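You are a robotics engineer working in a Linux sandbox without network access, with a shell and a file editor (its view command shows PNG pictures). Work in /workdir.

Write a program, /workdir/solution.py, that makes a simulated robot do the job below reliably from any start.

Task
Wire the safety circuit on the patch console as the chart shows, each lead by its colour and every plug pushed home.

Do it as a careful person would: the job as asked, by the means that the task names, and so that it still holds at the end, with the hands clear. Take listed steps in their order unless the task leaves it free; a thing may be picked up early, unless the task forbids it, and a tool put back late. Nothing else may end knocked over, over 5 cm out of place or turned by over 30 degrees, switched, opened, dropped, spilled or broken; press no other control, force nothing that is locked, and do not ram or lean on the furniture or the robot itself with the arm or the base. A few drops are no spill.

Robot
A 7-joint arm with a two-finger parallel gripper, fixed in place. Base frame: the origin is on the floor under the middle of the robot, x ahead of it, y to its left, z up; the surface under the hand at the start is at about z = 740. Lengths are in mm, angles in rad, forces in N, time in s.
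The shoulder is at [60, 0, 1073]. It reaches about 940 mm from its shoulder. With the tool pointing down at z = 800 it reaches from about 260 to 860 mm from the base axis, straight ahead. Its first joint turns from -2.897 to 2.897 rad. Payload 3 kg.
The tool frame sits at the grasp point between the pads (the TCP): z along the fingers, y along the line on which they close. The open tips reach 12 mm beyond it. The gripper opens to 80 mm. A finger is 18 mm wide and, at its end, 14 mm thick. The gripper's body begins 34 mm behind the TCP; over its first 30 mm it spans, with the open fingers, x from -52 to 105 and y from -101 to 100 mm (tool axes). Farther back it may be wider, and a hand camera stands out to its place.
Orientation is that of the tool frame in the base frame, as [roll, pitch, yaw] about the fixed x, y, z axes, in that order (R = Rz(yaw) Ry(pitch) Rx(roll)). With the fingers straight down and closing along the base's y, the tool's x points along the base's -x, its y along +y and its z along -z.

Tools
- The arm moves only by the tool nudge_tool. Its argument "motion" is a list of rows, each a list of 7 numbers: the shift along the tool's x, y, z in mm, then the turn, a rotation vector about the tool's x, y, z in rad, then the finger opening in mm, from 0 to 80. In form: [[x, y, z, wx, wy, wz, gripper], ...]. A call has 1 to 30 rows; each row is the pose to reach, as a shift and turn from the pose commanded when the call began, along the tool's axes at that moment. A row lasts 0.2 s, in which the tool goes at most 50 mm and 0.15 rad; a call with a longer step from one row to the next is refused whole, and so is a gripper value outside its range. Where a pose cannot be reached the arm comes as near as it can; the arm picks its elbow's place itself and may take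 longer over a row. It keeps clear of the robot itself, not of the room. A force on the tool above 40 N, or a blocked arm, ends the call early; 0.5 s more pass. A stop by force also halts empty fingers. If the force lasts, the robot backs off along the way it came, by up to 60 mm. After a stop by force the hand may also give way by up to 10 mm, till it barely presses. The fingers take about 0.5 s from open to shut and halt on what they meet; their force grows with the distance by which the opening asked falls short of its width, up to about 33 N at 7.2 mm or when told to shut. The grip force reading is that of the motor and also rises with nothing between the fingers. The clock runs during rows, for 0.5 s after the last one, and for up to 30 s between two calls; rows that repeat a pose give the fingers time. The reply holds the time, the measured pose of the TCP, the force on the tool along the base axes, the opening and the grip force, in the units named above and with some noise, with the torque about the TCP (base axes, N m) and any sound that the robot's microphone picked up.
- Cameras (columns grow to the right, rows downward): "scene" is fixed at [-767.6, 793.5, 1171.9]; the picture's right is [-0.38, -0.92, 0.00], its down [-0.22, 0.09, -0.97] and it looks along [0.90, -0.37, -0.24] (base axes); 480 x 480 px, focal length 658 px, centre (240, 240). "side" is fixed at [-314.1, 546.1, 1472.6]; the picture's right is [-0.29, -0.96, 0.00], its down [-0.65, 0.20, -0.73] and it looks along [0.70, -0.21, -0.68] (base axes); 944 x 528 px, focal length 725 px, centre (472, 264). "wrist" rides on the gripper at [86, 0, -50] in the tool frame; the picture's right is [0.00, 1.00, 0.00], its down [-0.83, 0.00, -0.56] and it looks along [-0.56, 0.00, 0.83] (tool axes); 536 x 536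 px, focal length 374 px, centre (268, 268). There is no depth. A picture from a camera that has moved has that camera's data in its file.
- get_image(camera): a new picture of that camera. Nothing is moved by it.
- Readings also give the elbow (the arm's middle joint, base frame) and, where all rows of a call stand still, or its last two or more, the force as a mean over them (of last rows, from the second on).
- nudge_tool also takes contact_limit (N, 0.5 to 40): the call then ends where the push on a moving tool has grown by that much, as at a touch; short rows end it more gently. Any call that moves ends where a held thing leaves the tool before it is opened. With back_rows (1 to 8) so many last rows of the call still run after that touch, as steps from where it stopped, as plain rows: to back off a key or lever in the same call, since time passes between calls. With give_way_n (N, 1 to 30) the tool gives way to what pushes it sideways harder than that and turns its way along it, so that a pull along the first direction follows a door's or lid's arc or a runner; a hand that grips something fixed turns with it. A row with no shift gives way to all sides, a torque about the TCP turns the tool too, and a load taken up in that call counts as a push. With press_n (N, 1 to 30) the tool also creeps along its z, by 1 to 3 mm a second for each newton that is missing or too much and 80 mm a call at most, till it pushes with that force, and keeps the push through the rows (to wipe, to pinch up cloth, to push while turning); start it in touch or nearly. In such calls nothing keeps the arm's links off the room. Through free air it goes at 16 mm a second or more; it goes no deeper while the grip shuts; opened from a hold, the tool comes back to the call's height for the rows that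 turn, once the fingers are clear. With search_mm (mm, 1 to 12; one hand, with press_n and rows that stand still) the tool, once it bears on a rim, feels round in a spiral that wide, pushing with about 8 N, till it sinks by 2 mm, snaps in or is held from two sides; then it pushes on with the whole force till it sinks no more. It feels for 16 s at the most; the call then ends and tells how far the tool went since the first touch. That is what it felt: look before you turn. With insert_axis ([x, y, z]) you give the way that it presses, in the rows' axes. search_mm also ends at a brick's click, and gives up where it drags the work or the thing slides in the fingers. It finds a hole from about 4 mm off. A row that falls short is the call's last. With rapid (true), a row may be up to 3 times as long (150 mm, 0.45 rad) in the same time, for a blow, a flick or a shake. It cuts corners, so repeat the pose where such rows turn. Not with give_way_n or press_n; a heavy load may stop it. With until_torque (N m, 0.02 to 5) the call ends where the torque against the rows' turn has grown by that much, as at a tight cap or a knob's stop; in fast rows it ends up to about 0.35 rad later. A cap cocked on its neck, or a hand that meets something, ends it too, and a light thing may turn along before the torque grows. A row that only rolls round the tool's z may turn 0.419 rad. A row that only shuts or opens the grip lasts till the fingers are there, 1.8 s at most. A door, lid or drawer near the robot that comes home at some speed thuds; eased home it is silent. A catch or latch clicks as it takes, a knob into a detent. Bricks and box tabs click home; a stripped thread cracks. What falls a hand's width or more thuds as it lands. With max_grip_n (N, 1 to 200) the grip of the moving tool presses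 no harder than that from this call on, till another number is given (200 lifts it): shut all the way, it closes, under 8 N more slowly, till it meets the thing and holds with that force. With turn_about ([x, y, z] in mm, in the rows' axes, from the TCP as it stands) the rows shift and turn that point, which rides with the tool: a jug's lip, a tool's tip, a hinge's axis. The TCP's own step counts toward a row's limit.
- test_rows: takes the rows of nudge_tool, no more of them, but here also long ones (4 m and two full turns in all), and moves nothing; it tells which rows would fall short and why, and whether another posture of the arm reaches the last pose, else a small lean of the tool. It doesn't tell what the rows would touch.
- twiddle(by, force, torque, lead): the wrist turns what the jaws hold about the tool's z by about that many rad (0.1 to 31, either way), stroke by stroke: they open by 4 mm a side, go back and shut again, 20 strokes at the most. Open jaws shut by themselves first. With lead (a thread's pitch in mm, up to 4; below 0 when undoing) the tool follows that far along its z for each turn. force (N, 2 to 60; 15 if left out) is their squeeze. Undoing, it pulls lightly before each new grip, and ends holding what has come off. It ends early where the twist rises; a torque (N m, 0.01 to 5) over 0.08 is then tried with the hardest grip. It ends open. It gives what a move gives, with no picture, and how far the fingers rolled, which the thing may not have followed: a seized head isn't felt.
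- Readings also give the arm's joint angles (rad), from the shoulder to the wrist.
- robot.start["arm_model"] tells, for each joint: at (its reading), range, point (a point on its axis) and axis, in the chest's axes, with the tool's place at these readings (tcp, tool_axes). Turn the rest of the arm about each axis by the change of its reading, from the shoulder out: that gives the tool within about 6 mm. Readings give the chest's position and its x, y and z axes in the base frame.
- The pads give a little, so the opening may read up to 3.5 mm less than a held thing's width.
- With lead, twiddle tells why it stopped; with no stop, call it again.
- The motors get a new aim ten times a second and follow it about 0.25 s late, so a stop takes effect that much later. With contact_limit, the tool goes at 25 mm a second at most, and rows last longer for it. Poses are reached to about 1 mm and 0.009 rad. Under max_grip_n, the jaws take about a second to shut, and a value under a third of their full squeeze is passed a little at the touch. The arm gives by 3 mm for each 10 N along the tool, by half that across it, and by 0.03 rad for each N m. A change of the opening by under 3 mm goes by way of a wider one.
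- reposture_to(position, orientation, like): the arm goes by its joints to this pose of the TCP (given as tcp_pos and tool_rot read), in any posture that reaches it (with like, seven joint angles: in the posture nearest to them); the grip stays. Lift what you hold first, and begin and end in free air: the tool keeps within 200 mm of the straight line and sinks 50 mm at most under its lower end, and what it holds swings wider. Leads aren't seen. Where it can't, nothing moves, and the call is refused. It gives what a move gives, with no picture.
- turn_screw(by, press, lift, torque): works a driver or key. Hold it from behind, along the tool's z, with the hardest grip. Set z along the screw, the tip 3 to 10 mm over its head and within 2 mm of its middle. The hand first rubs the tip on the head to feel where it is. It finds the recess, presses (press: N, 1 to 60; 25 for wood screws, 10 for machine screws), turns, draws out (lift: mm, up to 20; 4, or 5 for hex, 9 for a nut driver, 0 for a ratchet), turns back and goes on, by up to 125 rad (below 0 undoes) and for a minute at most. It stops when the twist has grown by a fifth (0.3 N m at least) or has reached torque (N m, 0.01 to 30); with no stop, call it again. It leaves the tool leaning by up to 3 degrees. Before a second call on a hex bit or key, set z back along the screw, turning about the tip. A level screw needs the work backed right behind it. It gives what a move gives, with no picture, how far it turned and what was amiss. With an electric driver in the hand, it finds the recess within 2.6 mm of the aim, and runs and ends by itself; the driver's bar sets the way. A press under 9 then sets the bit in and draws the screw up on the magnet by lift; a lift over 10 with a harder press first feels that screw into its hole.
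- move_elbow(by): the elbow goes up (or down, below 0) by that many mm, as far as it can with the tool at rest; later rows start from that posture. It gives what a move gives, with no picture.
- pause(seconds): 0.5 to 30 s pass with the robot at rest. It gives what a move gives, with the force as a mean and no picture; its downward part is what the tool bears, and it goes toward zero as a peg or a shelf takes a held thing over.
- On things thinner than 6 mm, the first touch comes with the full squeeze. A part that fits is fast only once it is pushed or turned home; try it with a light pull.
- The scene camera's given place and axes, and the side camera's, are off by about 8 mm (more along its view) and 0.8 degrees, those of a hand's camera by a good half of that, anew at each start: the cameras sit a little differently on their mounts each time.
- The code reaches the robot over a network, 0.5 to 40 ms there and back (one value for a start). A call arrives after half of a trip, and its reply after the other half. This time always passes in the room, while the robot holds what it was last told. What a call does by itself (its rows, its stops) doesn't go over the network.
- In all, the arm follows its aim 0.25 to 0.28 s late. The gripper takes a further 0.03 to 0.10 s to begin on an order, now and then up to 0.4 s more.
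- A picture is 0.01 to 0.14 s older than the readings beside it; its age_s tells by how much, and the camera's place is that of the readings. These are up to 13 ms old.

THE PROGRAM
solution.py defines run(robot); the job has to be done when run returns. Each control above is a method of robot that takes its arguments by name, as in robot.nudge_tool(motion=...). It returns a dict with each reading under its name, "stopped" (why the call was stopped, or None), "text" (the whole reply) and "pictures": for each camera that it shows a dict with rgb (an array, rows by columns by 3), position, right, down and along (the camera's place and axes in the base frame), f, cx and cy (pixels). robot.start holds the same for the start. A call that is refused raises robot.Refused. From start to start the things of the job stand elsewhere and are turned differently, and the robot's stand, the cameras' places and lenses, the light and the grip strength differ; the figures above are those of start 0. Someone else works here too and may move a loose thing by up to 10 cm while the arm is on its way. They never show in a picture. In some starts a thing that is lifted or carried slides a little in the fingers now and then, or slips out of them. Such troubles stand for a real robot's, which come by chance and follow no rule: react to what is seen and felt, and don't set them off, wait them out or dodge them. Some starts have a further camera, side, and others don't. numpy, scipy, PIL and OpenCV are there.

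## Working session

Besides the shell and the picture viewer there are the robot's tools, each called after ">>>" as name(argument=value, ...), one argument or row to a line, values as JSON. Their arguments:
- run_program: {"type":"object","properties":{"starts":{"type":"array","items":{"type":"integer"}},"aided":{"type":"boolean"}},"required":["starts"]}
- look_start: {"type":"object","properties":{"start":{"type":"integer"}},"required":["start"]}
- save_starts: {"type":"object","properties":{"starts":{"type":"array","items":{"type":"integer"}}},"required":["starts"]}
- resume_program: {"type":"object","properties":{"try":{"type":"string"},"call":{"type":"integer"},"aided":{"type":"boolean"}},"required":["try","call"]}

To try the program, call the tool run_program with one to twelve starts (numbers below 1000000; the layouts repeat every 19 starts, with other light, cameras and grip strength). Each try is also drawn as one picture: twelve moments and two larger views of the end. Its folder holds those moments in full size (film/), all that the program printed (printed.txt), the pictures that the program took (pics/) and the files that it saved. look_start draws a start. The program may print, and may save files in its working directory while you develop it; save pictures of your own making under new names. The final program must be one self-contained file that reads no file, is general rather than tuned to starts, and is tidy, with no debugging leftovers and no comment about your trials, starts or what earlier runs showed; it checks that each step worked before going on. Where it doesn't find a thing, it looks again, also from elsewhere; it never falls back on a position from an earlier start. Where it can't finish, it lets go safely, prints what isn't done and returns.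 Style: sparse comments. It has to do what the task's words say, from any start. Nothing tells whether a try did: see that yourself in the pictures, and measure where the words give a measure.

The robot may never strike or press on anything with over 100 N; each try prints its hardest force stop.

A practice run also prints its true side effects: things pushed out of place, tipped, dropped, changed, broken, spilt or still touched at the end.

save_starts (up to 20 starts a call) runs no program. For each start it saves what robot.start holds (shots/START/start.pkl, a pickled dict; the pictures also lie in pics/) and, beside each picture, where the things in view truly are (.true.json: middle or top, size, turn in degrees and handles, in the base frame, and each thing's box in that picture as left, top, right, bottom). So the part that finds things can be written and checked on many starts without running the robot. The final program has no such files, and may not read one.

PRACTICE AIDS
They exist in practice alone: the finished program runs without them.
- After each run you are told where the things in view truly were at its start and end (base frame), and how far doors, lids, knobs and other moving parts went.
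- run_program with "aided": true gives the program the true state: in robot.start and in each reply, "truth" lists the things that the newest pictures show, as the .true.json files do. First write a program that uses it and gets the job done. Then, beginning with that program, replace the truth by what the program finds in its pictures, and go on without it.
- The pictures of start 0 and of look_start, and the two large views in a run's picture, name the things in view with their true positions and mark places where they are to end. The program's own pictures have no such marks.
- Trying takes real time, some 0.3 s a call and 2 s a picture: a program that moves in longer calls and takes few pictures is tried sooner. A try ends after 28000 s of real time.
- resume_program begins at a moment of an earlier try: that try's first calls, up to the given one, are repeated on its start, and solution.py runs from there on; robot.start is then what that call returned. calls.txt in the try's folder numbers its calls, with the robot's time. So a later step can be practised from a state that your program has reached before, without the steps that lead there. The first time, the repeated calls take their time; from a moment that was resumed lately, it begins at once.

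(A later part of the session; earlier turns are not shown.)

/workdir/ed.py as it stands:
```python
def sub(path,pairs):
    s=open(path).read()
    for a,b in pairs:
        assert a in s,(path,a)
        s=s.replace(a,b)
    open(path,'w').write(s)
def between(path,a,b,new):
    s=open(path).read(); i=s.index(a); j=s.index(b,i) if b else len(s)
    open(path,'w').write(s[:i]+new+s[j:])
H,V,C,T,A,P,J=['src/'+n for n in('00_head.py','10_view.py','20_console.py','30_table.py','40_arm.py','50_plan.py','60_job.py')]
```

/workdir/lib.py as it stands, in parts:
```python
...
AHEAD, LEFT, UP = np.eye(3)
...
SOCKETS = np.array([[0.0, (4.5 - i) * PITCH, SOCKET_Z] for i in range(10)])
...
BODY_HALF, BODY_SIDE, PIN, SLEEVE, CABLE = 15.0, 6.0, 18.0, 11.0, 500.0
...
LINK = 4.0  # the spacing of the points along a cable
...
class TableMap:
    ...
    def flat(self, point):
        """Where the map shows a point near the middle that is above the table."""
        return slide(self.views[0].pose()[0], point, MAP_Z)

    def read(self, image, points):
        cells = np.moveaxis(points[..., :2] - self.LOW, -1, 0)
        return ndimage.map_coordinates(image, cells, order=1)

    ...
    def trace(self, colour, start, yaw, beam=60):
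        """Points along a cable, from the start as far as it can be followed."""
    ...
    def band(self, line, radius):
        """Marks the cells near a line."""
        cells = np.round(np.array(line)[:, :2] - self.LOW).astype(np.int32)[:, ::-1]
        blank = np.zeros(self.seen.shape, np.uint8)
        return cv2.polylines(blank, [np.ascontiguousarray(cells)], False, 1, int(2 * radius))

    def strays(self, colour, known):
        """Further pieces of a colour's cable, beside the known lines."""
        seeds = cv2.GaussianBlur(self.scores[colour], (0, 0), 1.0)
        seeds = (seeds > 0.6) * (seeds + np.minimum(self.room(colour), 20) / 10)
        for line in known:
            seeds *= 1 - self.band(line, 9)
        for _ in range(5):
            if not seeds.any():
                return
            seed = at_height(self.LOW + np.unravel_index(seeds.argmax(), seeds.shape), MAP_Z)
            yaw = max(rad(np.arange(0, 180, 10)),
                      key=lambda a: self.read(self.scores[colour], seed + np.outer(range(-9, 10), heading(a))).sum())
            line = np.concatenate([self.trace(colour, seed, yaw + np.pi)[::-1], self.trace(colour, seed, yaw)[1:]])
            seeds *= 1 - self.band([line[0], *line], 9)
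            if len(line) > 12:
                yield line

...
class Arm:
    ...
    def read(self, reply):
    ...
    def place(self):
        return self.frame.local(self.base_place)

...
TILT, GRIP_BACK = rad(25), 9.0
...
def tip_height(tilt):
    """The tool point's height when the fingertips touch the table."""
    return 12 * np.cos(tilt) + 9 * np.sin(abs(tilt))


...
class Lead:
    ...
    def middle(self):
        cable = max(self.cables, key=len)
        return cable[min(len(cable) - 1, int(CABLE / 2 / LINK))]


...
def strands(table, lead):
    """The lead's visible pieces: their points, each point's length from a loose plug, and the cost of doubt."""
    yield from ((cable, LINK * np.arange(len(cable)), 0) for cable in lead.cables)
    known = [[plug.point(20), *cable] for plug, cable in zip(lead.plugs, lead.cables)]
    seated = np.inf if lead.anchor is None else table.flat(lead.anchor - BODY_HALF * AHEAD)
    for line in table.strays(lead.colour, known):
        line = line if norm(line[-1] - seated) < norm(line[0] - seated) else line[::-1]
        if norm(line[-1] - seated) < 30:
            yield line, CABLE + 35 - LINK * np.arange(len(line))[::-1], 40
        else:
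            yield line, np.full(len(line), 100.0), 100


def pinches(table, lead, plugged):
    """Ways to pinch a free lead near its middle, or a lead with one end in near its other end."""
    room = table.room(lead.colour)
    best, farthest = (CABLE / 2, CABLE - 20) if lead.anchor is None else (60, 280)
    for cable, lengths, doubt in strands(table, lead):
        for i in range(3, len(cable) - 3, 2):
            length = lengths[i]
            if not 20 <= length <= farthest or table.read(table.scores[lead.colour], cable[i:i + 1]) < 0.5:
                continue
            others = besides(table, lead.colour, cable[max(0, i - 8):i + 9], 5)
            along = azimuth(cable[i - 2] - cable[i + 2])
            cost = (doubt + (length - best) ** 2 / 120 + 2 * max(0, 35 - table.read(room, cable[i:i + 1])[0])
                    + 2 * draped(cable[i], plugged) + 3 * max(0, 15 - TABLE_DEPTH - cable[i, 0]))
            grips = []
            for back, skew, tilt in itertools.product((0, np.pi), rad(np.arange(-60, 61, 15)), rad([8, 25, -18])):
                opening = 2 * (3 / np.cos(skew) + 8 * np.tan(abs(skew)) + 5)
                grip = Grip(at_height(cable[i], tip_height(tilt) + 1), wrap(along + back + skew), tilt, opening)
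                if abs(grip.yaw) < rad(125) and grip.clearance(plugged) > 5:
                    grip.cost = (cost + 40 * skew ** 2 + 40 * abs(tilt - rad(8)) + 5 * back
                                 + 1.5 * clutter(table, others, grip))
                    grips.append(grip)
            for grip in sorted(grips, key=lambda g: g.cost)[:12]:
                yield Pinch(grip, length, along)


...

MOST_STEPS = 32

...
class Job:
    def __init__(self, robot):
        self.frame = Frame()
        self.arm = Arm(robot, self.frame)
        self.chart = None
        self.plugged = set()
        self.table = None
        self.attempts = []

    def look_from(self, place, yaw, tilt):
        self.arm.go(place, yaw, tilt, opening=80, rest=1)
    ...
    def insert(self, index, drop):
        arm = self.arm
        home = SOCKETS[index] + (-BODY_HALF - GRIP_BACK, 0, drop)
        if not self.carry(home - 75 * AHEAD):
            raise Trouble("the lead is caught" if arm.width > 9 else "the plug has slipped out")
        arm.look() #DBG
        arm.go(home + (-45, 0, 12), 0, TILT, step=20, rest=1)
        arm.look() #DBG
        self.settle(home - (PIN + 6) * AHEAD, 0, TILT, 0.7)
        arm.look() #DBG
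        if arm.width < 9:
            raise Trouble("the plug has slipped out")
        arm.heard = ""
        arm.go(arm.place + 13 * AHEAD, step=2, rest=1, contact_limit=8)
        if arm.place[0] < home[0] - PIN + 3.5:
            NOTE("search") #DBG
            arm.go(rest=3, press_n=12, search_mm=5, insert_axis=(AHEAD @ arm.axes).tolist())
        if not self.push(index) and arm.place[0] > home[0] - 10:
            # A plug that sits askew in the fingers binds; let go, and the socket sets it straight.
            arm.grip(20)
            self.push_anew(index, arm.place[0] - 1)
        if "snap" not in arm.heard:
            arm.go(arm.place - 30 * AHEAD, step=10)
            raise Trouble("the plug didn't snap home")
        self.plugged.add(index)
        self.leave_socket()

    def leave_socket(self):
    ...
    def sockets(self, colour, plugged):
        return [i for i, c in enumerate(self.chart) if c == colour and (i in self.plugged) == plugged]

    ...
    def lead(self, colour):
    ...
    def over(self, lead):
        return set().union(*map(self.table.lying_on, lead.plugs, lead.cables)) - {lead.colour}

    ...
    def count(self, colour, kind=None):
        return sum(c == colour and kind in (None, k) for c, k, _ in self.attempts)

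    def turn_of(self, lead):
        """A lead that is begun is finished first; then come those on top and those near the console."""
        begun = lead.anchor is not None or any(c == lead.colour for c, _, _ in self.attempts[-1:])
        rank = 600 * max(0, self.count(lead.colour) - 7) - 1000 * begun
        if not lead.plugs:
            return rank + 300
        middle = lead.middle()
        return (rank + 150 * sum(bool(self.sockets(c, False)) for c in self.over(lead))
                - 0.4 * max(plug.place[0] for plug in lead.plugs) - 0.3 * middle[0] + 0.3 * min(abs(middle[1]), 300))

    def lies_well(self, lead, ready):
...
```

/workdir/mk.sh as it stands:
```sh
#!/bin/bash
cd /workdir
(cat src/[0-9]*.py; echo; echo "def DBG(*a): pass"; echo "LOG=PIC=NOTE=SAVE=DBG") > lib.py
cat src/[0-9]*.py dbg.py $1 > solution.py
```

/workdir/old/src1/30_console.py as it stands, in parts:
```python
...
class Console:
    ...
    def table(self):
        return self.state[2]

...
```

```bash
cd /workdir && cat src/10_view.py src/20_console.py src/40_arm.py dbg.py
```

```text
class Frame:
    """The console's place and yaw in the base frame, and the error of the hand camera's mount."""

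    def __init__(self, state=(0, 0, TABLE_Z, 0, 0, 0, 0, 0, 0, 0)):
        self.set(state)

    def set(self, state):
        self.state = np.array(state, float)
        self.origin, self.yaw = self.state[:3], self.state[3]
        self.axes = turn(self.yaw * UP)
        self.camera_shift, self.camera_turn = self.state[4:7], turn(self.state[7:])

    def base(self, points):
        return self.origin + points @ self.axes.T

    def local(self, points):
        return (points - self.origin) @ self.axes


def on_table(points):
    x, y = points[..., 0], abs(points[..., 1])
    return (x > -TABLE_DEPTH) & (y < TABLE_HALF) & ((x < -1) | (y > CONSOLE_HALF + 25))


class View:
    """A picture of the hand camera."""

    def __init__(self, picture, frame):
        self.rgb = np.ascontiguousarray(picture["rgb"])
        self.given_place = np.array(picture["position"], float)
        axes = np.column_stack([picture["right"], picture["down"], picture["along"]])
        self.given_axes = Rotation.from_matrix(axes).as_matrix()
        self.f = float(picture["f"])
        self.centre = np.array([picture["cx"], picture["cy"]]) - 0.5
        self.size = np.array(self.rgb.shape[1::-1])
        self.frame = frame

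    def pose(self, frame=None):
        frame = frame or self.frame
        place = frame.local(self.given_place + self.given_axes @ frame.camera_shift)
        return place, frame.axes.T @ self.given_axes @ frame.camera_turn

    def project(self, points, frame=None):
        place, axes = self.pose(frame)
        q = (points - place) @ axes
        return q[..., :2] / np.maximum(q[..., 2:], 1e-3) * self.f + self.centre

    def rays(self, pixels):
        flat = (np.asarray(pixels, float) - self.centre) / self.f
        return np.concatenate([flat, np.ones_like(flat[..., :1])], -1) @ self.pose()[1].T

    def shows(self, points):
        """Which points lie in the picture, and not behind the wide open fingers."""
        pixels = self.project(points)
        u, v = np.moveaxis((pixels - self.centre) / self.f, -1, 0)
        inside = np.all((pixels >= 2) & (pixels <= self.size - 3), -1)
        return inside & ((v < 0.25) | (abs(u) < 0.33))

    @cached_property
    def tint(self):
        """The colour of the bare table in this picture."""
        grid = lattice(np.arange(-TABLE_DEPTH, 0, 4), np.arange(-TABLE_HALF, TABLE_HALF, 4))
        shown = grid[self.shows(grid) & on_table(grid)]
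        return np.maximum(np.median(self.sample(shown[None])[0] if len(shown) else self.rgb.reshape(-1, 3), 0), 1)

    def sample(self, points):
        pixels = np.clip(self.project(points), -9, 9999).astype(np.float32)
        return cv2.remap(self.rgb, pixels[..., 0], pixels[..., 1], cv2.INTER_LINEAR)


def round_spots(view, contrast, thinnest):
    """Centre pixel and the two half axes of each compact spot of ink."""
    grey = view.rgb.min(2)
    paper = cv2.morphologyEx(grey, cv2.MORPH_CLOSE, disc(14))
    ink = cv2.morphologyEx((grey < contrast * paper).astype(np.uint8), cv2.MORPH_OPEN, disc(thinnest))
    for outline in cv2.findContours(ink, cv2.RETR_EXTERNAL, cv2.CHAIN_APPROX_NONE)[0]:
        m = cv2.moments(outline)
        if m["m00"] >= max(6, 0.82 * cv2.contourArea(cv2.convexHull(outline))):
            spread = np.linalg.eigvalsh([[m["mu20"], m["mu11"]], [m["mu11"], m["mu02"]]]) / m["m00"]
            yield np.array([m["m10"], m["m01"]]) / m["m00"], 2 * np.sqrt(np.maximum(spread, 0)) + 0.5


def socket_row(view):
    """The longest evenly spaced row of rings: count, span in pitches, middle, yaw into the face."""
    camera, spots = view.pose()[0], []
    for pixel, half_axes in round_spots(view, 0.62, 1):
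        ray = view.rays(pixel)
        depth = (RING_Z - camera[2]) / min(ray[2], -1e-3)
        short, long = half_axes * depth / view.f
        if 0.7 * RING < long < 1.5 * RING and short > 0.35 * RING:
            spots.append(camera + ray * depth)
    best = (0, 0, None, None)
    for a, b in itertools.combinations(spots, 2):
        steps = round(norm(b - a) / PITCH)
        if not 3 <= steps < len(RINGS) or abs(norm(b - a) / steps / PITCH - 1) > 0.035:
            continue
        marks = np.linspace(a, b, steps + 1)
        count = int((norm(marks[:, None] - spots, axis=2).min(1) < 4).sum())
        if count > best[0]:
            facing = np.cross(UP, b - a)
            best = (count, steps, (a + b) / 2, azimuth(facing * np.sign(facing @ (a - camera))))
    return best


def peak(scores):
    """Column and row of the highest score to a fraction of a pixel, or None on the border."""
    y, x = np.unravel_index(scores.argmax(), scores.shape)
    if not (0 < y < scores.shape[0] - 1 and 0 < x < scores.shape[1] - 1):
        return None
    offsets = [(a - c) / (2 * (a - 2 * b + c) - 1e-9) for a, b, c in (scores[y, x - 1:x + 2], scores[y - 1:y + 2, x])]
    return np.array([x, y]) + offsets


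def find_ring(view, ring, reach, step=0.25):
    """The pixel of a socket's ring, looked for within reach of its expected place."""
    g = np.arange(-9 - reach, 9 + reach + step / 2, step)
    patch = ring + g[None, :, None] * LEFT + g[:, None, None] * UP
    if not view.shows(patch[::len(g) - 1, ::len(g) - 1]).all():
        return None
    g = np.arange(-9, 9 + step / 2, step)
    r = np.hypot(g[None], g[:, None])
    template = np.clip((r - RING) * 1.5 + 0.5, 0, 1) + 0.35 * np.exp(-((r - 2.7) / 0.7) ** 2)
    grey = view.sample(patch).min(2).astype(np.float32)
    scores = cv2.matchTemplate(grey, template.astype(np.float32), cv2.TM_CCOEFF_NORMED)
    at = peak(scores)
    if at is None or scores.max() < 0.82:
        return None
    return view.project(ring + np.array([0, *(at * step - reach)]))


def calibrate(frame, views):
    """Fit the frame to the rings in the views; True if enough of them were seen and agree."""
    def misses(state):
        trial = Frame(state)
        rows = [(state[2:3] - TABLE_Z) / 0.5, state[4:7] / 4.0, state[7:] / 0.01]
        for view, rings, pixels in sightings:
            miss = view.project(rings, trial) - pixels
            rows += [miss.mean(0) / 0.35, (miss - miss.mean(0)).ravel() / 0.2]
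        return np.concatenate(rows)

    for reach in (18, 10, 4, 2):
        sightings = []
        for view in views:
            found = [(ring, find_ring(view, ring, reach)) for ring in RINGS]
            found = [(ring, pixel) for ring, pixel in found if pixel is not None]
            if found:
                sightings.append((view, *map(np.array, zip(*found))))
        fit = least_squares(misses, frame.state, loss="soft_l1", x_scale="jac")
        frame.set(fit.x)
    seen = {tuple(ring) for _, rings, _ in sightings for ring in rings}
    return len(sightings) >= 4 and len(seen) == len(RINGS) and np.median(abs(fit.fun)) < 1


# The leads' hues, in a picture that has been divided by the table's colour.
HUES = {"red": (0.68, -0.37, -0.31), "yellow": (0.32, 0.20, -0.52),
        "green": (-0.37, 0.34, 0.03), "blue": (-0.49, -0.20, 0.69)}


def colour_scores(ratio, ground, fringe=2):
    """For each colour, about 1 where the picture has it and 0 on a ground of the given brightness."""
    level = ratio.mean(-1)
    chroma = (ratio - level[..., None]) / (level[..., None] + 0.1)
    scores = {}
    for colour, hue in HUES.items():
        along = chroma @ hue / norm(hue)
        across = np.sqrt(np.maximum((chroma ** 2).sum(-1) - along ** 2, 0))
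        scores[colour] = np.clip((along - 0.6 * across) / norm(hue), 0, 1)
    # Black plastic is bluer than a shadow on the table, and blur makes a thin cable paler than it is.
    darkness = 1 - ratio[..., :2].mean(-1) / ground
    darkness += 0.5 * np.maximum(0, darkness - cv2.GaussianBlur(darkness, (0, 0), 2.5))
    cool = np.clip(chroma[..., 2] - chroma[..., 0], -0.2, 0.2)
    coloured = cv2.dilate(np.clip(3 * np.max(list(scores.values()), 0) - 1.2, 0, 1), disc(fringe))
    scores["black"] = np.clip(0.56 + 2 * (darkness + 2 * cool - 0.66), 0, 1) * (1 - coloured)
    return scores


def read_chart(view):
    """The colours of the chart's ten terminal dots from left to right, or None."""
    count = len(SOCKETS)
    spots = np.array([pixel for pixel, (short, long) in round_spots(view, 0.72, 2)
                      if long < 12 and long < 1.9 * short]).reshape(-1, 2)
    smooth = cv2.blur(view.rgb, (3, 3)).astype(float)
    scores = colour_scores(smooth / np.maximum(cv2.dilate(smooth, disc(9)), 1), 1.0)
    even = np.linspace(0, 1, count)
    for a, b in itertools.permutations(spots, 2):
        if view.rays(a)[1] - view.rays(b)[1] < 0.25 or abs(a[1] - b[1]) > 0.5 * abs(a[0] - b[0]):
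            continue
        for skew in np.linspace(-0.4, 0.4, 17):
            marks = a + np.outer(even * (1 + skew) / (1 + skew * even), b - a)
            gaps = norm(marks[:, None] - spots, axis=2)
            if gaps.min(1).max() < 0.008 * norm(b - a) + 1:
                dots = spots[gaps.argmin(1)].round().astype(int)
                colours = [max(COLOURS, key=lambda c: scores[c][v, u]) for u, v in dots]
                if sorted(colours) == sorted(2 * COLOURS):
                    return colours
    return None


class Kinematics:
    def __init__(self, start):
        model = start["arm_model"]
        chest = np.array(start["chest position"], float)
        self.zero = np.array(model["at"], float)
        self.low, self.high = np.array(model["range"], float).T
        self.points = np.array(model["point"], float) + chest
        self.axes = np.array(model["axis"], float)
        self.axes /= norm(self.axes, axis=1, keepdims=True)
        self.tcp = np.array(model["tcp"], float) + chest
        self.tool = Rotation.from_matrix(np.array(model["tool_axes"], float).T).as_matrix()

    def forward(self, q):
        """Tool place, tool axes, and the point and direction of each joint's axis."""
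        R, shift = np.eye(3), np.zeros(3)
        points, axes = np.empty((7, 3)), np.empty((7, 3))
        for i in range(7):
            points[i], axes[i] = R @ self.points[i] + shift, R @ self.axes[i]
            R = R @ turn(self.axes[i] * (q[i] - self.zero[i]))
            shift = points[i] - R @ self.points[i]
        return R @ self.tcp + shift, R @ self.tool, points, axes

    def solve(self, place, R, q, margin):
        """Joint angles near q that reach the pose, or None."""
        low, high = self.low + margin, self.high - margin
        q = np.clip(q, low, high)
        for _ in range(25):
            p, now, points, axes = self.forward(q)
            miss = np.concatenate([(place - p) / 300, cv2.Rodrigues(R @ now.T)[0].ravel()])
            if norm(miss) < 2e-3:
                return q
            J = np.vstack([np.cross(axes, p - points).T / 300, axes.T])
            for _ in range(3):
                step = J.T @ np.linalg.solve(J @ J.T + 1e-3 * np.eye(6), miss)
                stuck = ((q <= low) & (step < 0)) | ((q >= high) & (step > 0))
                if not stuck.any():
                    break
                J[:, stuck] = 0
            q = np.clip(q + step * min(1, 0.4 / max(abs(step).max(), 1e-9)), low, high)
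        return None


class Arm:
    """Moves the hand by place, yaw and tilt. Its yaw is unwrapped, as far as the wrist has turned."""

    def __init__(self, robot, frame):
        self.robot, self.frame = robot, frame
        self.kinematics = Kinematics(robot.start)
        self.opening = 80.0
        self.base_yaw = 0.0
        self.heard = ""
        self.read(robot.start)
        self.aim, self.aim_axes = self.base_place, self.base_axes

    def read(self, reply):
        self.base_place = np.array(reply["tcp_pos"], float)
        self.base_axes = Rotation.from_euler("xyz", reply["tool_rot"]).as_matrix()
        self.base_yaw += wrap(azimuth(self.base_axes[:, 1]) - np.pi / 2 - self.base_yaw)
        self.joints = np.array(reply["joint angles"], float)
        self.width = reply["gripper_width"]
        self.force = np.array(reply.get("mean force", reply["wrist_force"]), float) @ self.frame.axes
        self.stopped = reply.get("stopped")
        self.heard += "".join(line for line in reply.get("text", "").splitlines() if line.startswith("heard"))
        self.reply = reply #DBG

    @property
    def place(self):
        return self.frame.local(self.base_place)

    @property
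    def axes(self):
        return self.frame.axes.T @ self.base_axes

    @property
    def yaw(self):
        return self.base_yaw - self.frame.yaw

    @property
    def tilt(self):
        return np.arctan2(self.base_axes[:, 2] @ heading(self.base_yaw), -self.base_axes[2, 2])

    def unwrap(self, place, yaw):
        """The yaw plus the whole turns that bring it into the wrist's range."""
        middle = azimuth(self.frame.base(place)) - self.frame.yaw + rad(45)
        return middle + wrap(yaw - middle)

    def posture(self, place, yaw, tilt, margin=0.1):
        """Joint angles with the elbow up that reach the pose, or None."""
        target = self.frame.base(place)
        roll = azimuth(target) - self.frame.yaw - self.unwrap(place, yaw)
        if not self.kinematics.low[6] + 0.15 < roll < self.kinematics.high[6] - 0.15:
            return None
        for swing in (0, 0.8, -0.8):
            seed = np.array([azimuth(target) + 1.2 * swing, 0.5, -swing, 2.3, 0, 0.6, roll])
            q = self.kinematics.solve(target, self.frame.axes @ hand(yaw, tilt), seed, margin)
            if q is not None and abs(q[2]) < 1.2:
                return q
        return None

    def nearest(self, place, yaw, tilt):
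        """The place, moved towards the middle of the arm's range as far as it takes to be reached."""
        target = self.frame.base(place)
        way = np.sign(550 - norm(target[:2])) * heading(azimuth(target) - self.frame.yaw)
        places = place + np.outer(range(0, 240, 20), way)
        return next((p for p in places if self.posture(p, yaw, tilt) is not None), place)

    def go(self, place=None, yaw=None, tilt=None, opening=None, step=44.0, rest=0, **options):
        """Move straight to the pose; True if the hand got there."""
        p0, yaw0, tilt0 = self.place, self.yaw, self.tilt
        place = p0 if place is None else np.array(place, float)
        yaw = yaw0 if yaw is None else self.unwrap(place, yaw)
        tilt = tilt0 if tilt is None else tilt
        self.opening = self.opening if opening is None else float(opening)
        angle = np.hypot(yaw - yaw0, tilt - tilt0)
        count = int(max(1, np.ceil(norm(place - p0) / step), np.ceil(angle / 0.135)))
        poses = [(self.frame.base(p0 + (place - p0) * t),
                  self.frame.axes @ hand(yaw0 + (yaw - yaw0) * t, tilt0 + (tilt - tilt0) * t))
                 for t in np.arange(1, count + 1) / count]
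        # The hand misses its aim a little; a short move keeps that miss, a long one doesn't.
        if norm(place - p0) < 25:
            self.aim = self.base_place
        if angle < 0.03:
            self.aim_axes = self.base_axes
        while poses:
            batch, poses = poses[:20], poses[20:]
            batch += batch[-1:] * (0 if poses else rest)
            self.read(self.robot.nudge_tool(motion=[self.row(*pose) for pose in batch], **options))
            self.aim, self.aim_axes = batch[-1]
            miss = turn_vector(self.aim_axes.T @ self.base_axes)
            DBG(self, "go", miss) #DBG
            if self.stopped or norm(self.base_place - self.aim) > 8 or norm(miss) > 0.05:
                self.aim, self.aim_axes = self.base_place, self.base_axes
                return False
            self.aim = self.aim + 0.3 * (self.base_place - self.aim)
            self.aim_axes = self.aim_axes @ turn(0.3 * miss)
        return True

    def row(self, place, axes):
        w = turn_vector(self.aim_axes.T @ axes)
        shift = self.aim_axes.T @ (place - self.aim)
        return [*map(float, shift), *map(float, w * (norm(w) > 0.005)), self.opening]

    def grip(self, opening):
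        self.go(opening=opening, rest=2)

    def untwist(self):
        """Bring the elbow back up if it has swung aside; needs free air all round."""
        like = self.posture(self.place, self.yaw, self.tilt)
        if like is None or abs(like - self.joints).max() < 0.5:
            return
        angles = Rotation.from_matrix(self.base_axes).as_euler("xyz")
        try:
            self.read(self.robot.reposture_to(position=self.base_place.tolist(), orientation=angles.tolist(),
                                              like=like.tolist()))
        except self.robot.Refused:
            LOG("reposture refused") #DBG
            return
        self.base_yaw = self.unwrap(self.place, self.yaw) + self.frame.yaw
        DBG(self, "reposture", np.zeros(3)) #DBG
        self.aim, self.aim_axes = self.base_place, self.base_axes

    def look(self):
        picture = self.robot.get_image(camera="wrist")["pictures"]["wrist"]
        PIC(self, picture) #DBG
        return View(picture, self.frame)


import pickle, time, os
np.set_printoptions(precision=2,suppress=True,linewidth=220)
_log=None
EV=[]
def LOG(*a):
    global _log
    if _log is None: _log=open('log.txt','w')
    print(*a,file=_log,flush=True)
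def DBG(a,what,miss):
    extra=[l for l in a.reply['text'].split('\n') if l.split(':')[0] not in ('clock','tcp_pos','tool_rot','wrist_force','mean force','ft_torque','gripper_width','grip_force','joint angles','elbow','chest position','chest axes',"joints allow a turn about the tool's z of",'stops so far')]
    LOG(f"  . {what} t={a.reply['clock']} {a.place.round(1)} y={np.degrees(a.yaw):.0f} t={np.degrees(a.tilt):.1f} e={(a.place-a.frame.local(a.aim)).round(1)} {np.degrees(norm(miss)):.1f} F={a.force.round(1)} w={a.width} q={a.joints} {extra if extra else ''}")
_n=[0]
def PIC(a,picture):
    p=dict(picture); p['rgb']=cv2.imencode('.png',np.ascontiguousarray(p['rgb']))[1]
    EV.append(('pic',p,a.base_place,a.base_axes,a.width)); LOG('  pic',len(EV)-1)
def NOTE(kind,*a):
    EV.append((kind,*a)); LOG('NOTE',len(EV)-1,kind,*[x for x in a if isinstance(x,str)])
def SAVE(frame):
    pickle.dump((EV,frame.state),open('ev.pkl','wb'))
```

```bash
cd /workdir && cat rp.py v20.py v21.py ev.py; ls runs | tail -20
```

```text
import ev,dv,lib,numpy as np,re,pickle,glob,os
from lib import *
np.set_printoptions(precision=1,suppress=True,linewidth=200)
CHART=['yellow','green','red','blue','green','black','red','yellow','black','blue']
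def job(run,at):
    EV,F=ev.load(run); s=int(run.split('start')[1].split('_')[0])
    J=Job(dv.Fake(s if os.path.exists(f'shots/{s}') else s%19)); J.frame.set(F.state); J.chart=CHART
    pics=[i for i in range(at) if EV[i][0]=='pic'][-3:]
    J.views=[ev.view(EV,J.frame,i) for i in pics]
    J.table=TableMap(J.views)
    cur=None
    for e in EV[:at]:
        if e[0]=='take': cur=int(np.argmin(abs(SOCKETS[:,1]-e[3][1][1])))
        if e[0]=='pushed' and 'snap' in e[1]: J.plugged.add(cur)
    return J
from rp import *
J=job('012_start9',146); l=J.lead('blue'); print([len(c) for c in l.cables], J.table.flat(l.anchor-15*AHEAD))
for pts,L,d in strands(J.table,l): print(pts[0],pts[-1],len(pts),L[0],L[-1],d)
P=sorted(pinches(J.table,l,J.plugged),key=lambda p:p.grip.cost); seen=set()
for p in P:
    k=tuple(p.grip.place[:2])
    if k not in seen and len(seen)<8:
        seen.add(k); print(p.grip.place,round(np.degrees(p.grip.yaw)),round(p.grip.cost),p.length,p.grip.fits(J.plugged),p.grip.reachable(J.arm))
import re,sys,glob,numpy as np
for f in sorted(glob.glob(sys.argv[1]+'/log.txt')):
    L=open(f).read().split('\n'); out=[]
    for i,l in enumerate(L):
        if ' pushed ' in l:
            p=np.array(re.search(r'\[(.*?)\]',l).group(1).split(),float)
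            j=i
            while not L[j].startswith('  pic'): j-=1
            q=np.array(re.search(r'\[(.*?)\]',L[j-1]).group(1).split(),float)
            s='S' if any('search' in x and 'NOTE' in x for x in L[j:i]) else ''
            out.append(f"{s}{'' if 'snap' in l else 'X'}({p[0]:.0f},{p[1]:.1f},{p[2]+42-q[2]:.1f})")
    print(f[5:-8],*out)
import sys,pickle,numpy as np,cv2,glob
import lib,dv
def load(run):
    d=glob.glob(f'runs/{run}')[0]
    EV,st=pickle.load(open(d+'/ev.pkl','rb'))
    return EV,lib.Frame(st)
def view(EV,F,i):
    p=dict(EV[i][1]); p['rgb']=cv2.imdecode(p['rgb'],1); return lib.View(p,F)
class M: pass
def mp(e):
    m=M(); m.rgb=e[1]; m.LOW=lib.TableMap.LOW
    plugs=[lib.Plug(**d) for d in e[2]]
    return dv.show_map(m,plugs,marks=list(zip(e[3],e[3][1:])))
def maps(run,cols=3,w=640,sel=None):
    EV,F=load(run)
    idx=[i for i,e in enumerate(EV) if e[0] in('pull','take','none','end','move')]
    if sel: idx=[i for i in idx if sel[0]<=i<=sel[1]]
    dv.sheet([mp(EV[i])[30:,60:-60] for i in idx],cols,'view/maps.png',w=w,labels=[f'{i} {EV[i][0]} {EV[i][4] if len(EV[i])>4 else ""}' for i in idx])
def pics(run,idx,cols=4,w=400,box=None):
    EV,F=load(run)
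    ims=[view(EV,F,i).rgb for i in idx]
    if box: ims=[i[box[1]:box[3],box[0]:box[2]] for i in ims]
    dv.sheet(ims,cols,'view/pics.png',w=w,labels=idx)
if __name__=='__main__':
    if sys.argv[1]=='m': maps(sys.argv[2],sel=[int(x) for x in sys.argv[3:5]] or None)
    else: pics(sys.argv[2],[int(x) for x in sys.argv[3:]])
009_start0
009_start1
009_start11
009_start13
009_start7
009_start8
010_start4
010_start9
011_start0
011_start1
011_start11
011_start13
011_start4
011_start9
012_start11
012_start15
012_start16
012_start18
012_start4
012_start9
```

```bash
cd /workdir && python v21.py 'runs/012_*'; python ev.py m 012_start9 140 200
```

```text
012_start11 (-22,-0.1,0.1) (-23,-0.4,-0.7) (-23,-0.2,-0.6) (-23,-0.1,-0.7) SX(-30,-0.3,-1.1) (-24,-0.4,0.3) (-21,-0.3,1.2) (-22,-0.3,-1.0) (-22,-0.5,-0.4) (-23,-0.4,-0.4) (-22,-0.2,-0.2)
012_start15 (-26,0.3,-0.0) (-27,0.9,-0.2) (-25,0.6,-0.5) (-26,0.9,-0.4) (-25,0.6,0.3) (-24,0.9,0.3) (-25,0.8,0.2) (-25,0.8,0.1) (-27,0.4,-0.1) (-26,0.9,0.2)
012_start16 (-25,1.5,-0.8) (-26,1.2,0.2) (-25,1.6,-1.2) S(-25,1.3,0.8) (-24,1.6,-0.6) S(-23,1.5,0.9) (-26,1.3,0.1) S(-25,1.4,0.2) (-27,1.1,0.3) S(-25,1.3,0.8)
012_start18 (-24,0.8,-0.4) (-26,0.7,-0.5) (-25,0.9,-0.1) (-25,0.8,0.1) (-24,0.5,0.0) (-25,0.5,-0.5) (-25,0.6,-0.7) (-26,0.9,-0.4) (-23,0.8,-0.5) (-28,0.5,-1.0)
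012_start4 (-26,-0.2,-0.7) (-27,0.2,0.1) (-25,0.1,-0.4) (-26,0.6,0.1) (-26,0.2,-0.3) (-25,0.3,-0.3) (-26,-0.2,-0.4) (-26,0.0,-0.3) (-26,0.2,-1.3) (-25,0.4,-0.6)
012_start9 (-24,0.2,0.3) (-25,0.2,-0.3) (-24,0.1,-1.0) (-25,0.0,-0.5) (-24,0.0,-0.6) (-24,0.2,-0.2) (-25,0.3,-0.7) (-24,0.4,-0.3) S(-25,0.3,0.4) (-25,-0.1,-1.4)
```

View /workdir/view/maps.png

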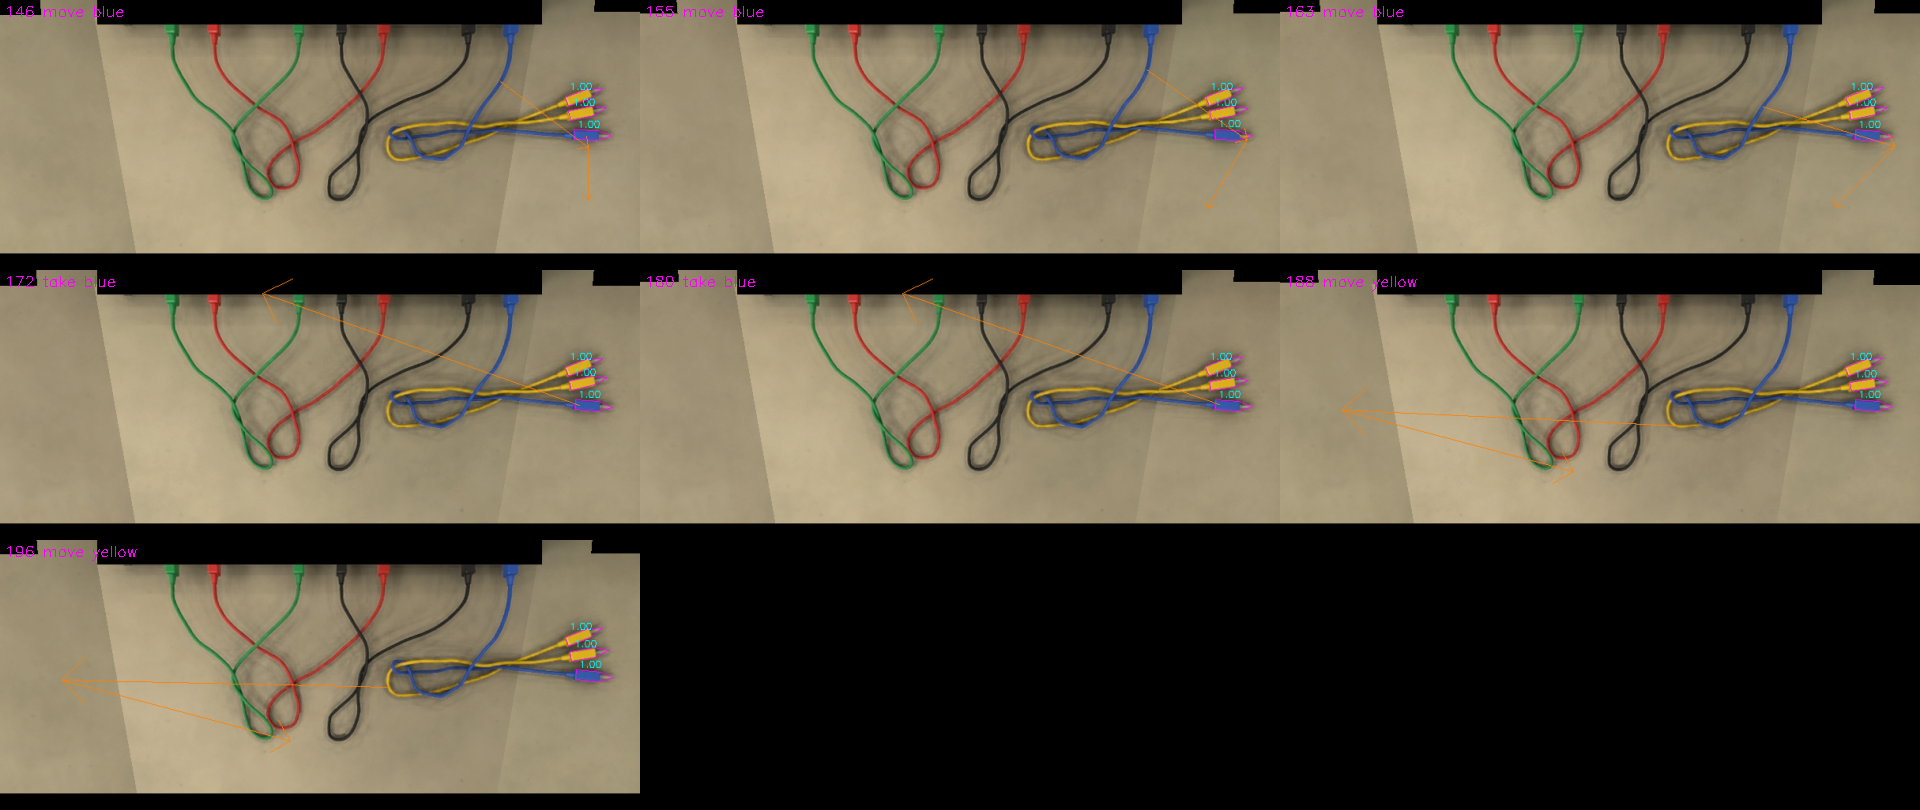

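```bash
cd /workdir && cat > e1.py <<'EOF'
from ed import *
between(P,"    seated = np.inf if lead.anchor","def pinches",'''    if lead.anchor is not None:
        line = table.trace(lead.colour, table.flat(lead.anchor - 45 * AHEAD), np.pi)
        known.append([table.flat(lead.anchor), *line])
        yield line[::-1], CABLE - LINK * np.arange(len(line))[::-1], 40
    yield from ((line, np.full(len(line), 100.0), 100) for line in table.strays(lead.colour, known))


''')
sub(P,[("tip_height(tilt) + 1)","tip_height(tilt) + 1.3)")])
between(T,"        for line in known:\n","        for _ in range(5):",'''        unknown = np.ones(seeds.shape)
        for line in known:
            unknown *= 1 - self.band(line, 9)
        seeds *= unknown
''')
sub(T,[("            if len(line) > 12:\n","            if len(line) > 12 and self.read(unknown, line).mean() > 0.6:\n")])
sub(J,[("""        begun = lead.anchor is not None or any(c == lead.colour for c, _, _ in self.attempts[-1:])
        rank = 600 * max(0, self.count(lead.colour) - 7) - 1000 * begun
""","""        count, above = self.count(lead.colour), sum(bool(self.sockets(c, False)) for c in self.over(lead))
        begun = lead.anchor is not None or not above and any(c == lead.colour for c, _, _ in self.attempts[-1:])
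        rank = 60 * count + 600 * max(0, count - 7) - 1000 * begun
"""),
("""        return (rank + 150 * sum(bool(self.sockets(c, False)) for c in self.over(lead))
                - 0.4 * max(plug.place[0] for plug in lead.plugs) - 0.3 * middle[0] + 0.3 * min(abs(middle[1]), 300))
""","""        return (rank + 150 * above - 0.4 * max(plug.place[0] for plug in lead.plugs)
                - 0.3 * middle[0] + 0.3 * min(abs(middle[1]), 300))
"""),
("        self.attempts = []\n","        self.attempts = []\n        self.offsets = []  # how far to the left of its socket the hand was as each plug went home\n"),
("(-BODY_HALF - GRIP_BACK, 0, drop)","(-BODY_HALF - GRIP_BACK, np.median(self.offsets or 0), drop)"),
("        self.plugged.add(index)\n","        self.plugged.add(index)\n        self.offsets.append(arm.place[1] - SOCKETS[index, 1])\n"),
("MOST_STEPS = 32","MOST_STEPS = 40"),
])
EOF
python e1.py && ./mk.sh && python v20.py; sed -n 1,400p runs/012_start9/log.txt | grep -v '^  \.' | grep -v '^  pic' | cut -c1-200 | sed -n 60,110p
```

```text
[60] [   4.8 -242.3    4. ]
[-141.2 -311.1    4. ] [-137.4 -107.5    4. ] 60 0.0 236.0 0
[-138.1 -108.6    4. ] [ -28.8 -242.3    4. ] 60 264.0 500.0 40
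[-141.  -291.2   14.4] -108 234 20.0 True True
[-140.4 -283.2   14.4] -111 245 28.0 True True
[-159.1 -175.    14.4] -47 265 148.0 True True
[-163.9 -168.6   14.4] -54 278 156.0 True True
[-170.2 -138.8   14.4] -84 287 188.0 True True
[-168.5 -162.    14.4] -77 314 164.0 True True
[-171.3 -146.7   14.4] -80 320 180.0 True True
[-139.3 -275.3   14.4] -111 323 36.0 True True
NOTE 110 spotted [-0.06 -0.59  5.  ] 0.73
order [('blue', np.float64(-840.0), set()), ('yellow', np.float64(331.0), {'blue'})]
ready blue [(293, [-162.0, -298.0], 1.0), (0, [-145.0, -146.0], 1.0)]
laying 10 [Plug(colour='blue', place=array([-188.98,  287.76,    6.  ]), yaw=np.float64(1.3089969389957472), score=1.0), Plug(colour='blue', place=array([-134.13,  260.64,    6.  ]), yaw=np.float64(1.
pinch Pinch(grip=Grip(place=array([-246.48,  -46.29,   14.14]), yaw=np.float64(-1.4182112355727243), tilt=np.float64(0.13962634015954636), opening=np.float64(16.0), cost=np.float64(16.919171142578126)
NOTE 116 move blue
NOTE 119 spotted [ 3.59  2.27 18.5 ] 0.74
```

```bash
cd /workdir && grep -a -v '^  \.' runs/012_start9/log.txt | grep -a -v '^  pic' | cut -c1-160 | grep -a -A60 'NOTE 146' | grep -av '^laying\|^pinch\|^order'; cat runs/012_start9/printed.txt
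```

```text
NOTE 146 move blue
NOTE 149 spotted [-10.68  23.28  39.5 ] 0.78
NOTE 151 trouble the lead is caught
ready blue [(468, [-141.0, -338.0], 1.0)]
NOTE 155 move blue
NOTE 158 spotted [-13.87  28.19  45.5 ] 0.82
NOTE 159 trouble the cable is too near the console
ready blue [(444, [-142.0, -338.0], 1.0)]
NOTE 163 move blue
NOTE 166 spotted [-5.19 15.98 30.5 ] 0.68
NOTE 168 trouble the lead is caught
ready blue [(431, [-142.0, -338.0], 1.0)]
NOTE 172 take blue
NOTE 174 refined [1.22 2.06 0.  ] 0.8 0.83
grip Grip(place=array([-140.52, -327.34,   20.  ]), yaw=np.float64(-1.90599806382466), tilt=np.float64(0.4363323129985824), opening=np.float64(25.791991717033),
NOTE 176 trouble the plug isn't square in the fingers
ready blue [(605, [-142.0, -338.0], 1.0)]
NOTE 180 take blue
NOTE 182 refined [1.08 1.74 0.  ] 0.2 0.83
grip Grip(place=array([-140.27, -327.54,   20.  ]), yaw=np.float64(-1.9049108873235965), tilt=np.float64(0.4363323129985824), opening=np.float64(25.791991717033
NOTE 184 trouble the plug isn't square in the fingers
ready yellow [(1421, [-116.0, -333.0], 1.0), (968, [-94.0, -327.0], 1.0)]
NOTE 188 move yellow
NOTE 191 spotted [ 0.55 -0.7   2.  ] 0.77
NOTE 192 trouble the cable was missed
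ready yellow [(925, [-94.0, -327.0], 1.0), (1417, [-116.0, -333.0], 1.0)]
NOTE 196 move yellow
NOTE 199 spotted [ 0.21 -0.6   3.5 ] 0.81
ready yellow [(0, [-142.0, 273.0], 1.0), (0, [-213.0, 272.0], 0.99)]
NOTE 205 take yellow
NOTE 207 refined [-1.06 -2.25  0.  ] 0.4 0.94
grip Grip(place=array([-145.03,  261.81,   17.  ]), yaw=np.float64(1.316151936974351), tilt=np.float64(0.4363323129985824), opening=np.float64(24.0), cost=np.fl
NOTE 213 pushed [-24.3    0.39  10.6 ] heard: snap
ready yellow [(0, [-213.0, 273.0], 1.0)]
NOTE 217 take yellow
NOTE 219 refined [-0.98 -2.24  0.  ] 0.4 0.92
grip Grip(place=array([-217.11,  262.5 ,   17.  ]), yaw=np.float64(1.2412582897580773), tilt=np.float64(0.4363323129985824), opening=np.float64(24.0), cost=np.f
NOTE 225 search
NOTE 226 pushed [-25.34   0.3   10.8 ] heard: snap
ready blue [(17, [-140.0, -163.0], 1.0)]
NOTE 230 take blue
NOTE 232 refined [0.96 3.07 0.  ] 1.3 0.83
grip Grip(place=array([-140.66, -151.  ,   17.  ]), yaw=np.float64(-1.2525850491075854), tilt=np.float64(0.4363323129985824), opening=np.float64(27.209829233676
NOTE 238 pushed [-24.93  -0.07   9.4 ] heard: snap
blue lead: the lead is caught; trying again
blue lead: the cable is too near the console; trying again
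blue lead: the lead is caught; trying again
blue lead: the plug isn't square in the fingers; trying again
blue lead: the plug isn't square in the fingers; trying again
yellow lead: the cable was missed; trying again
23 steps
```

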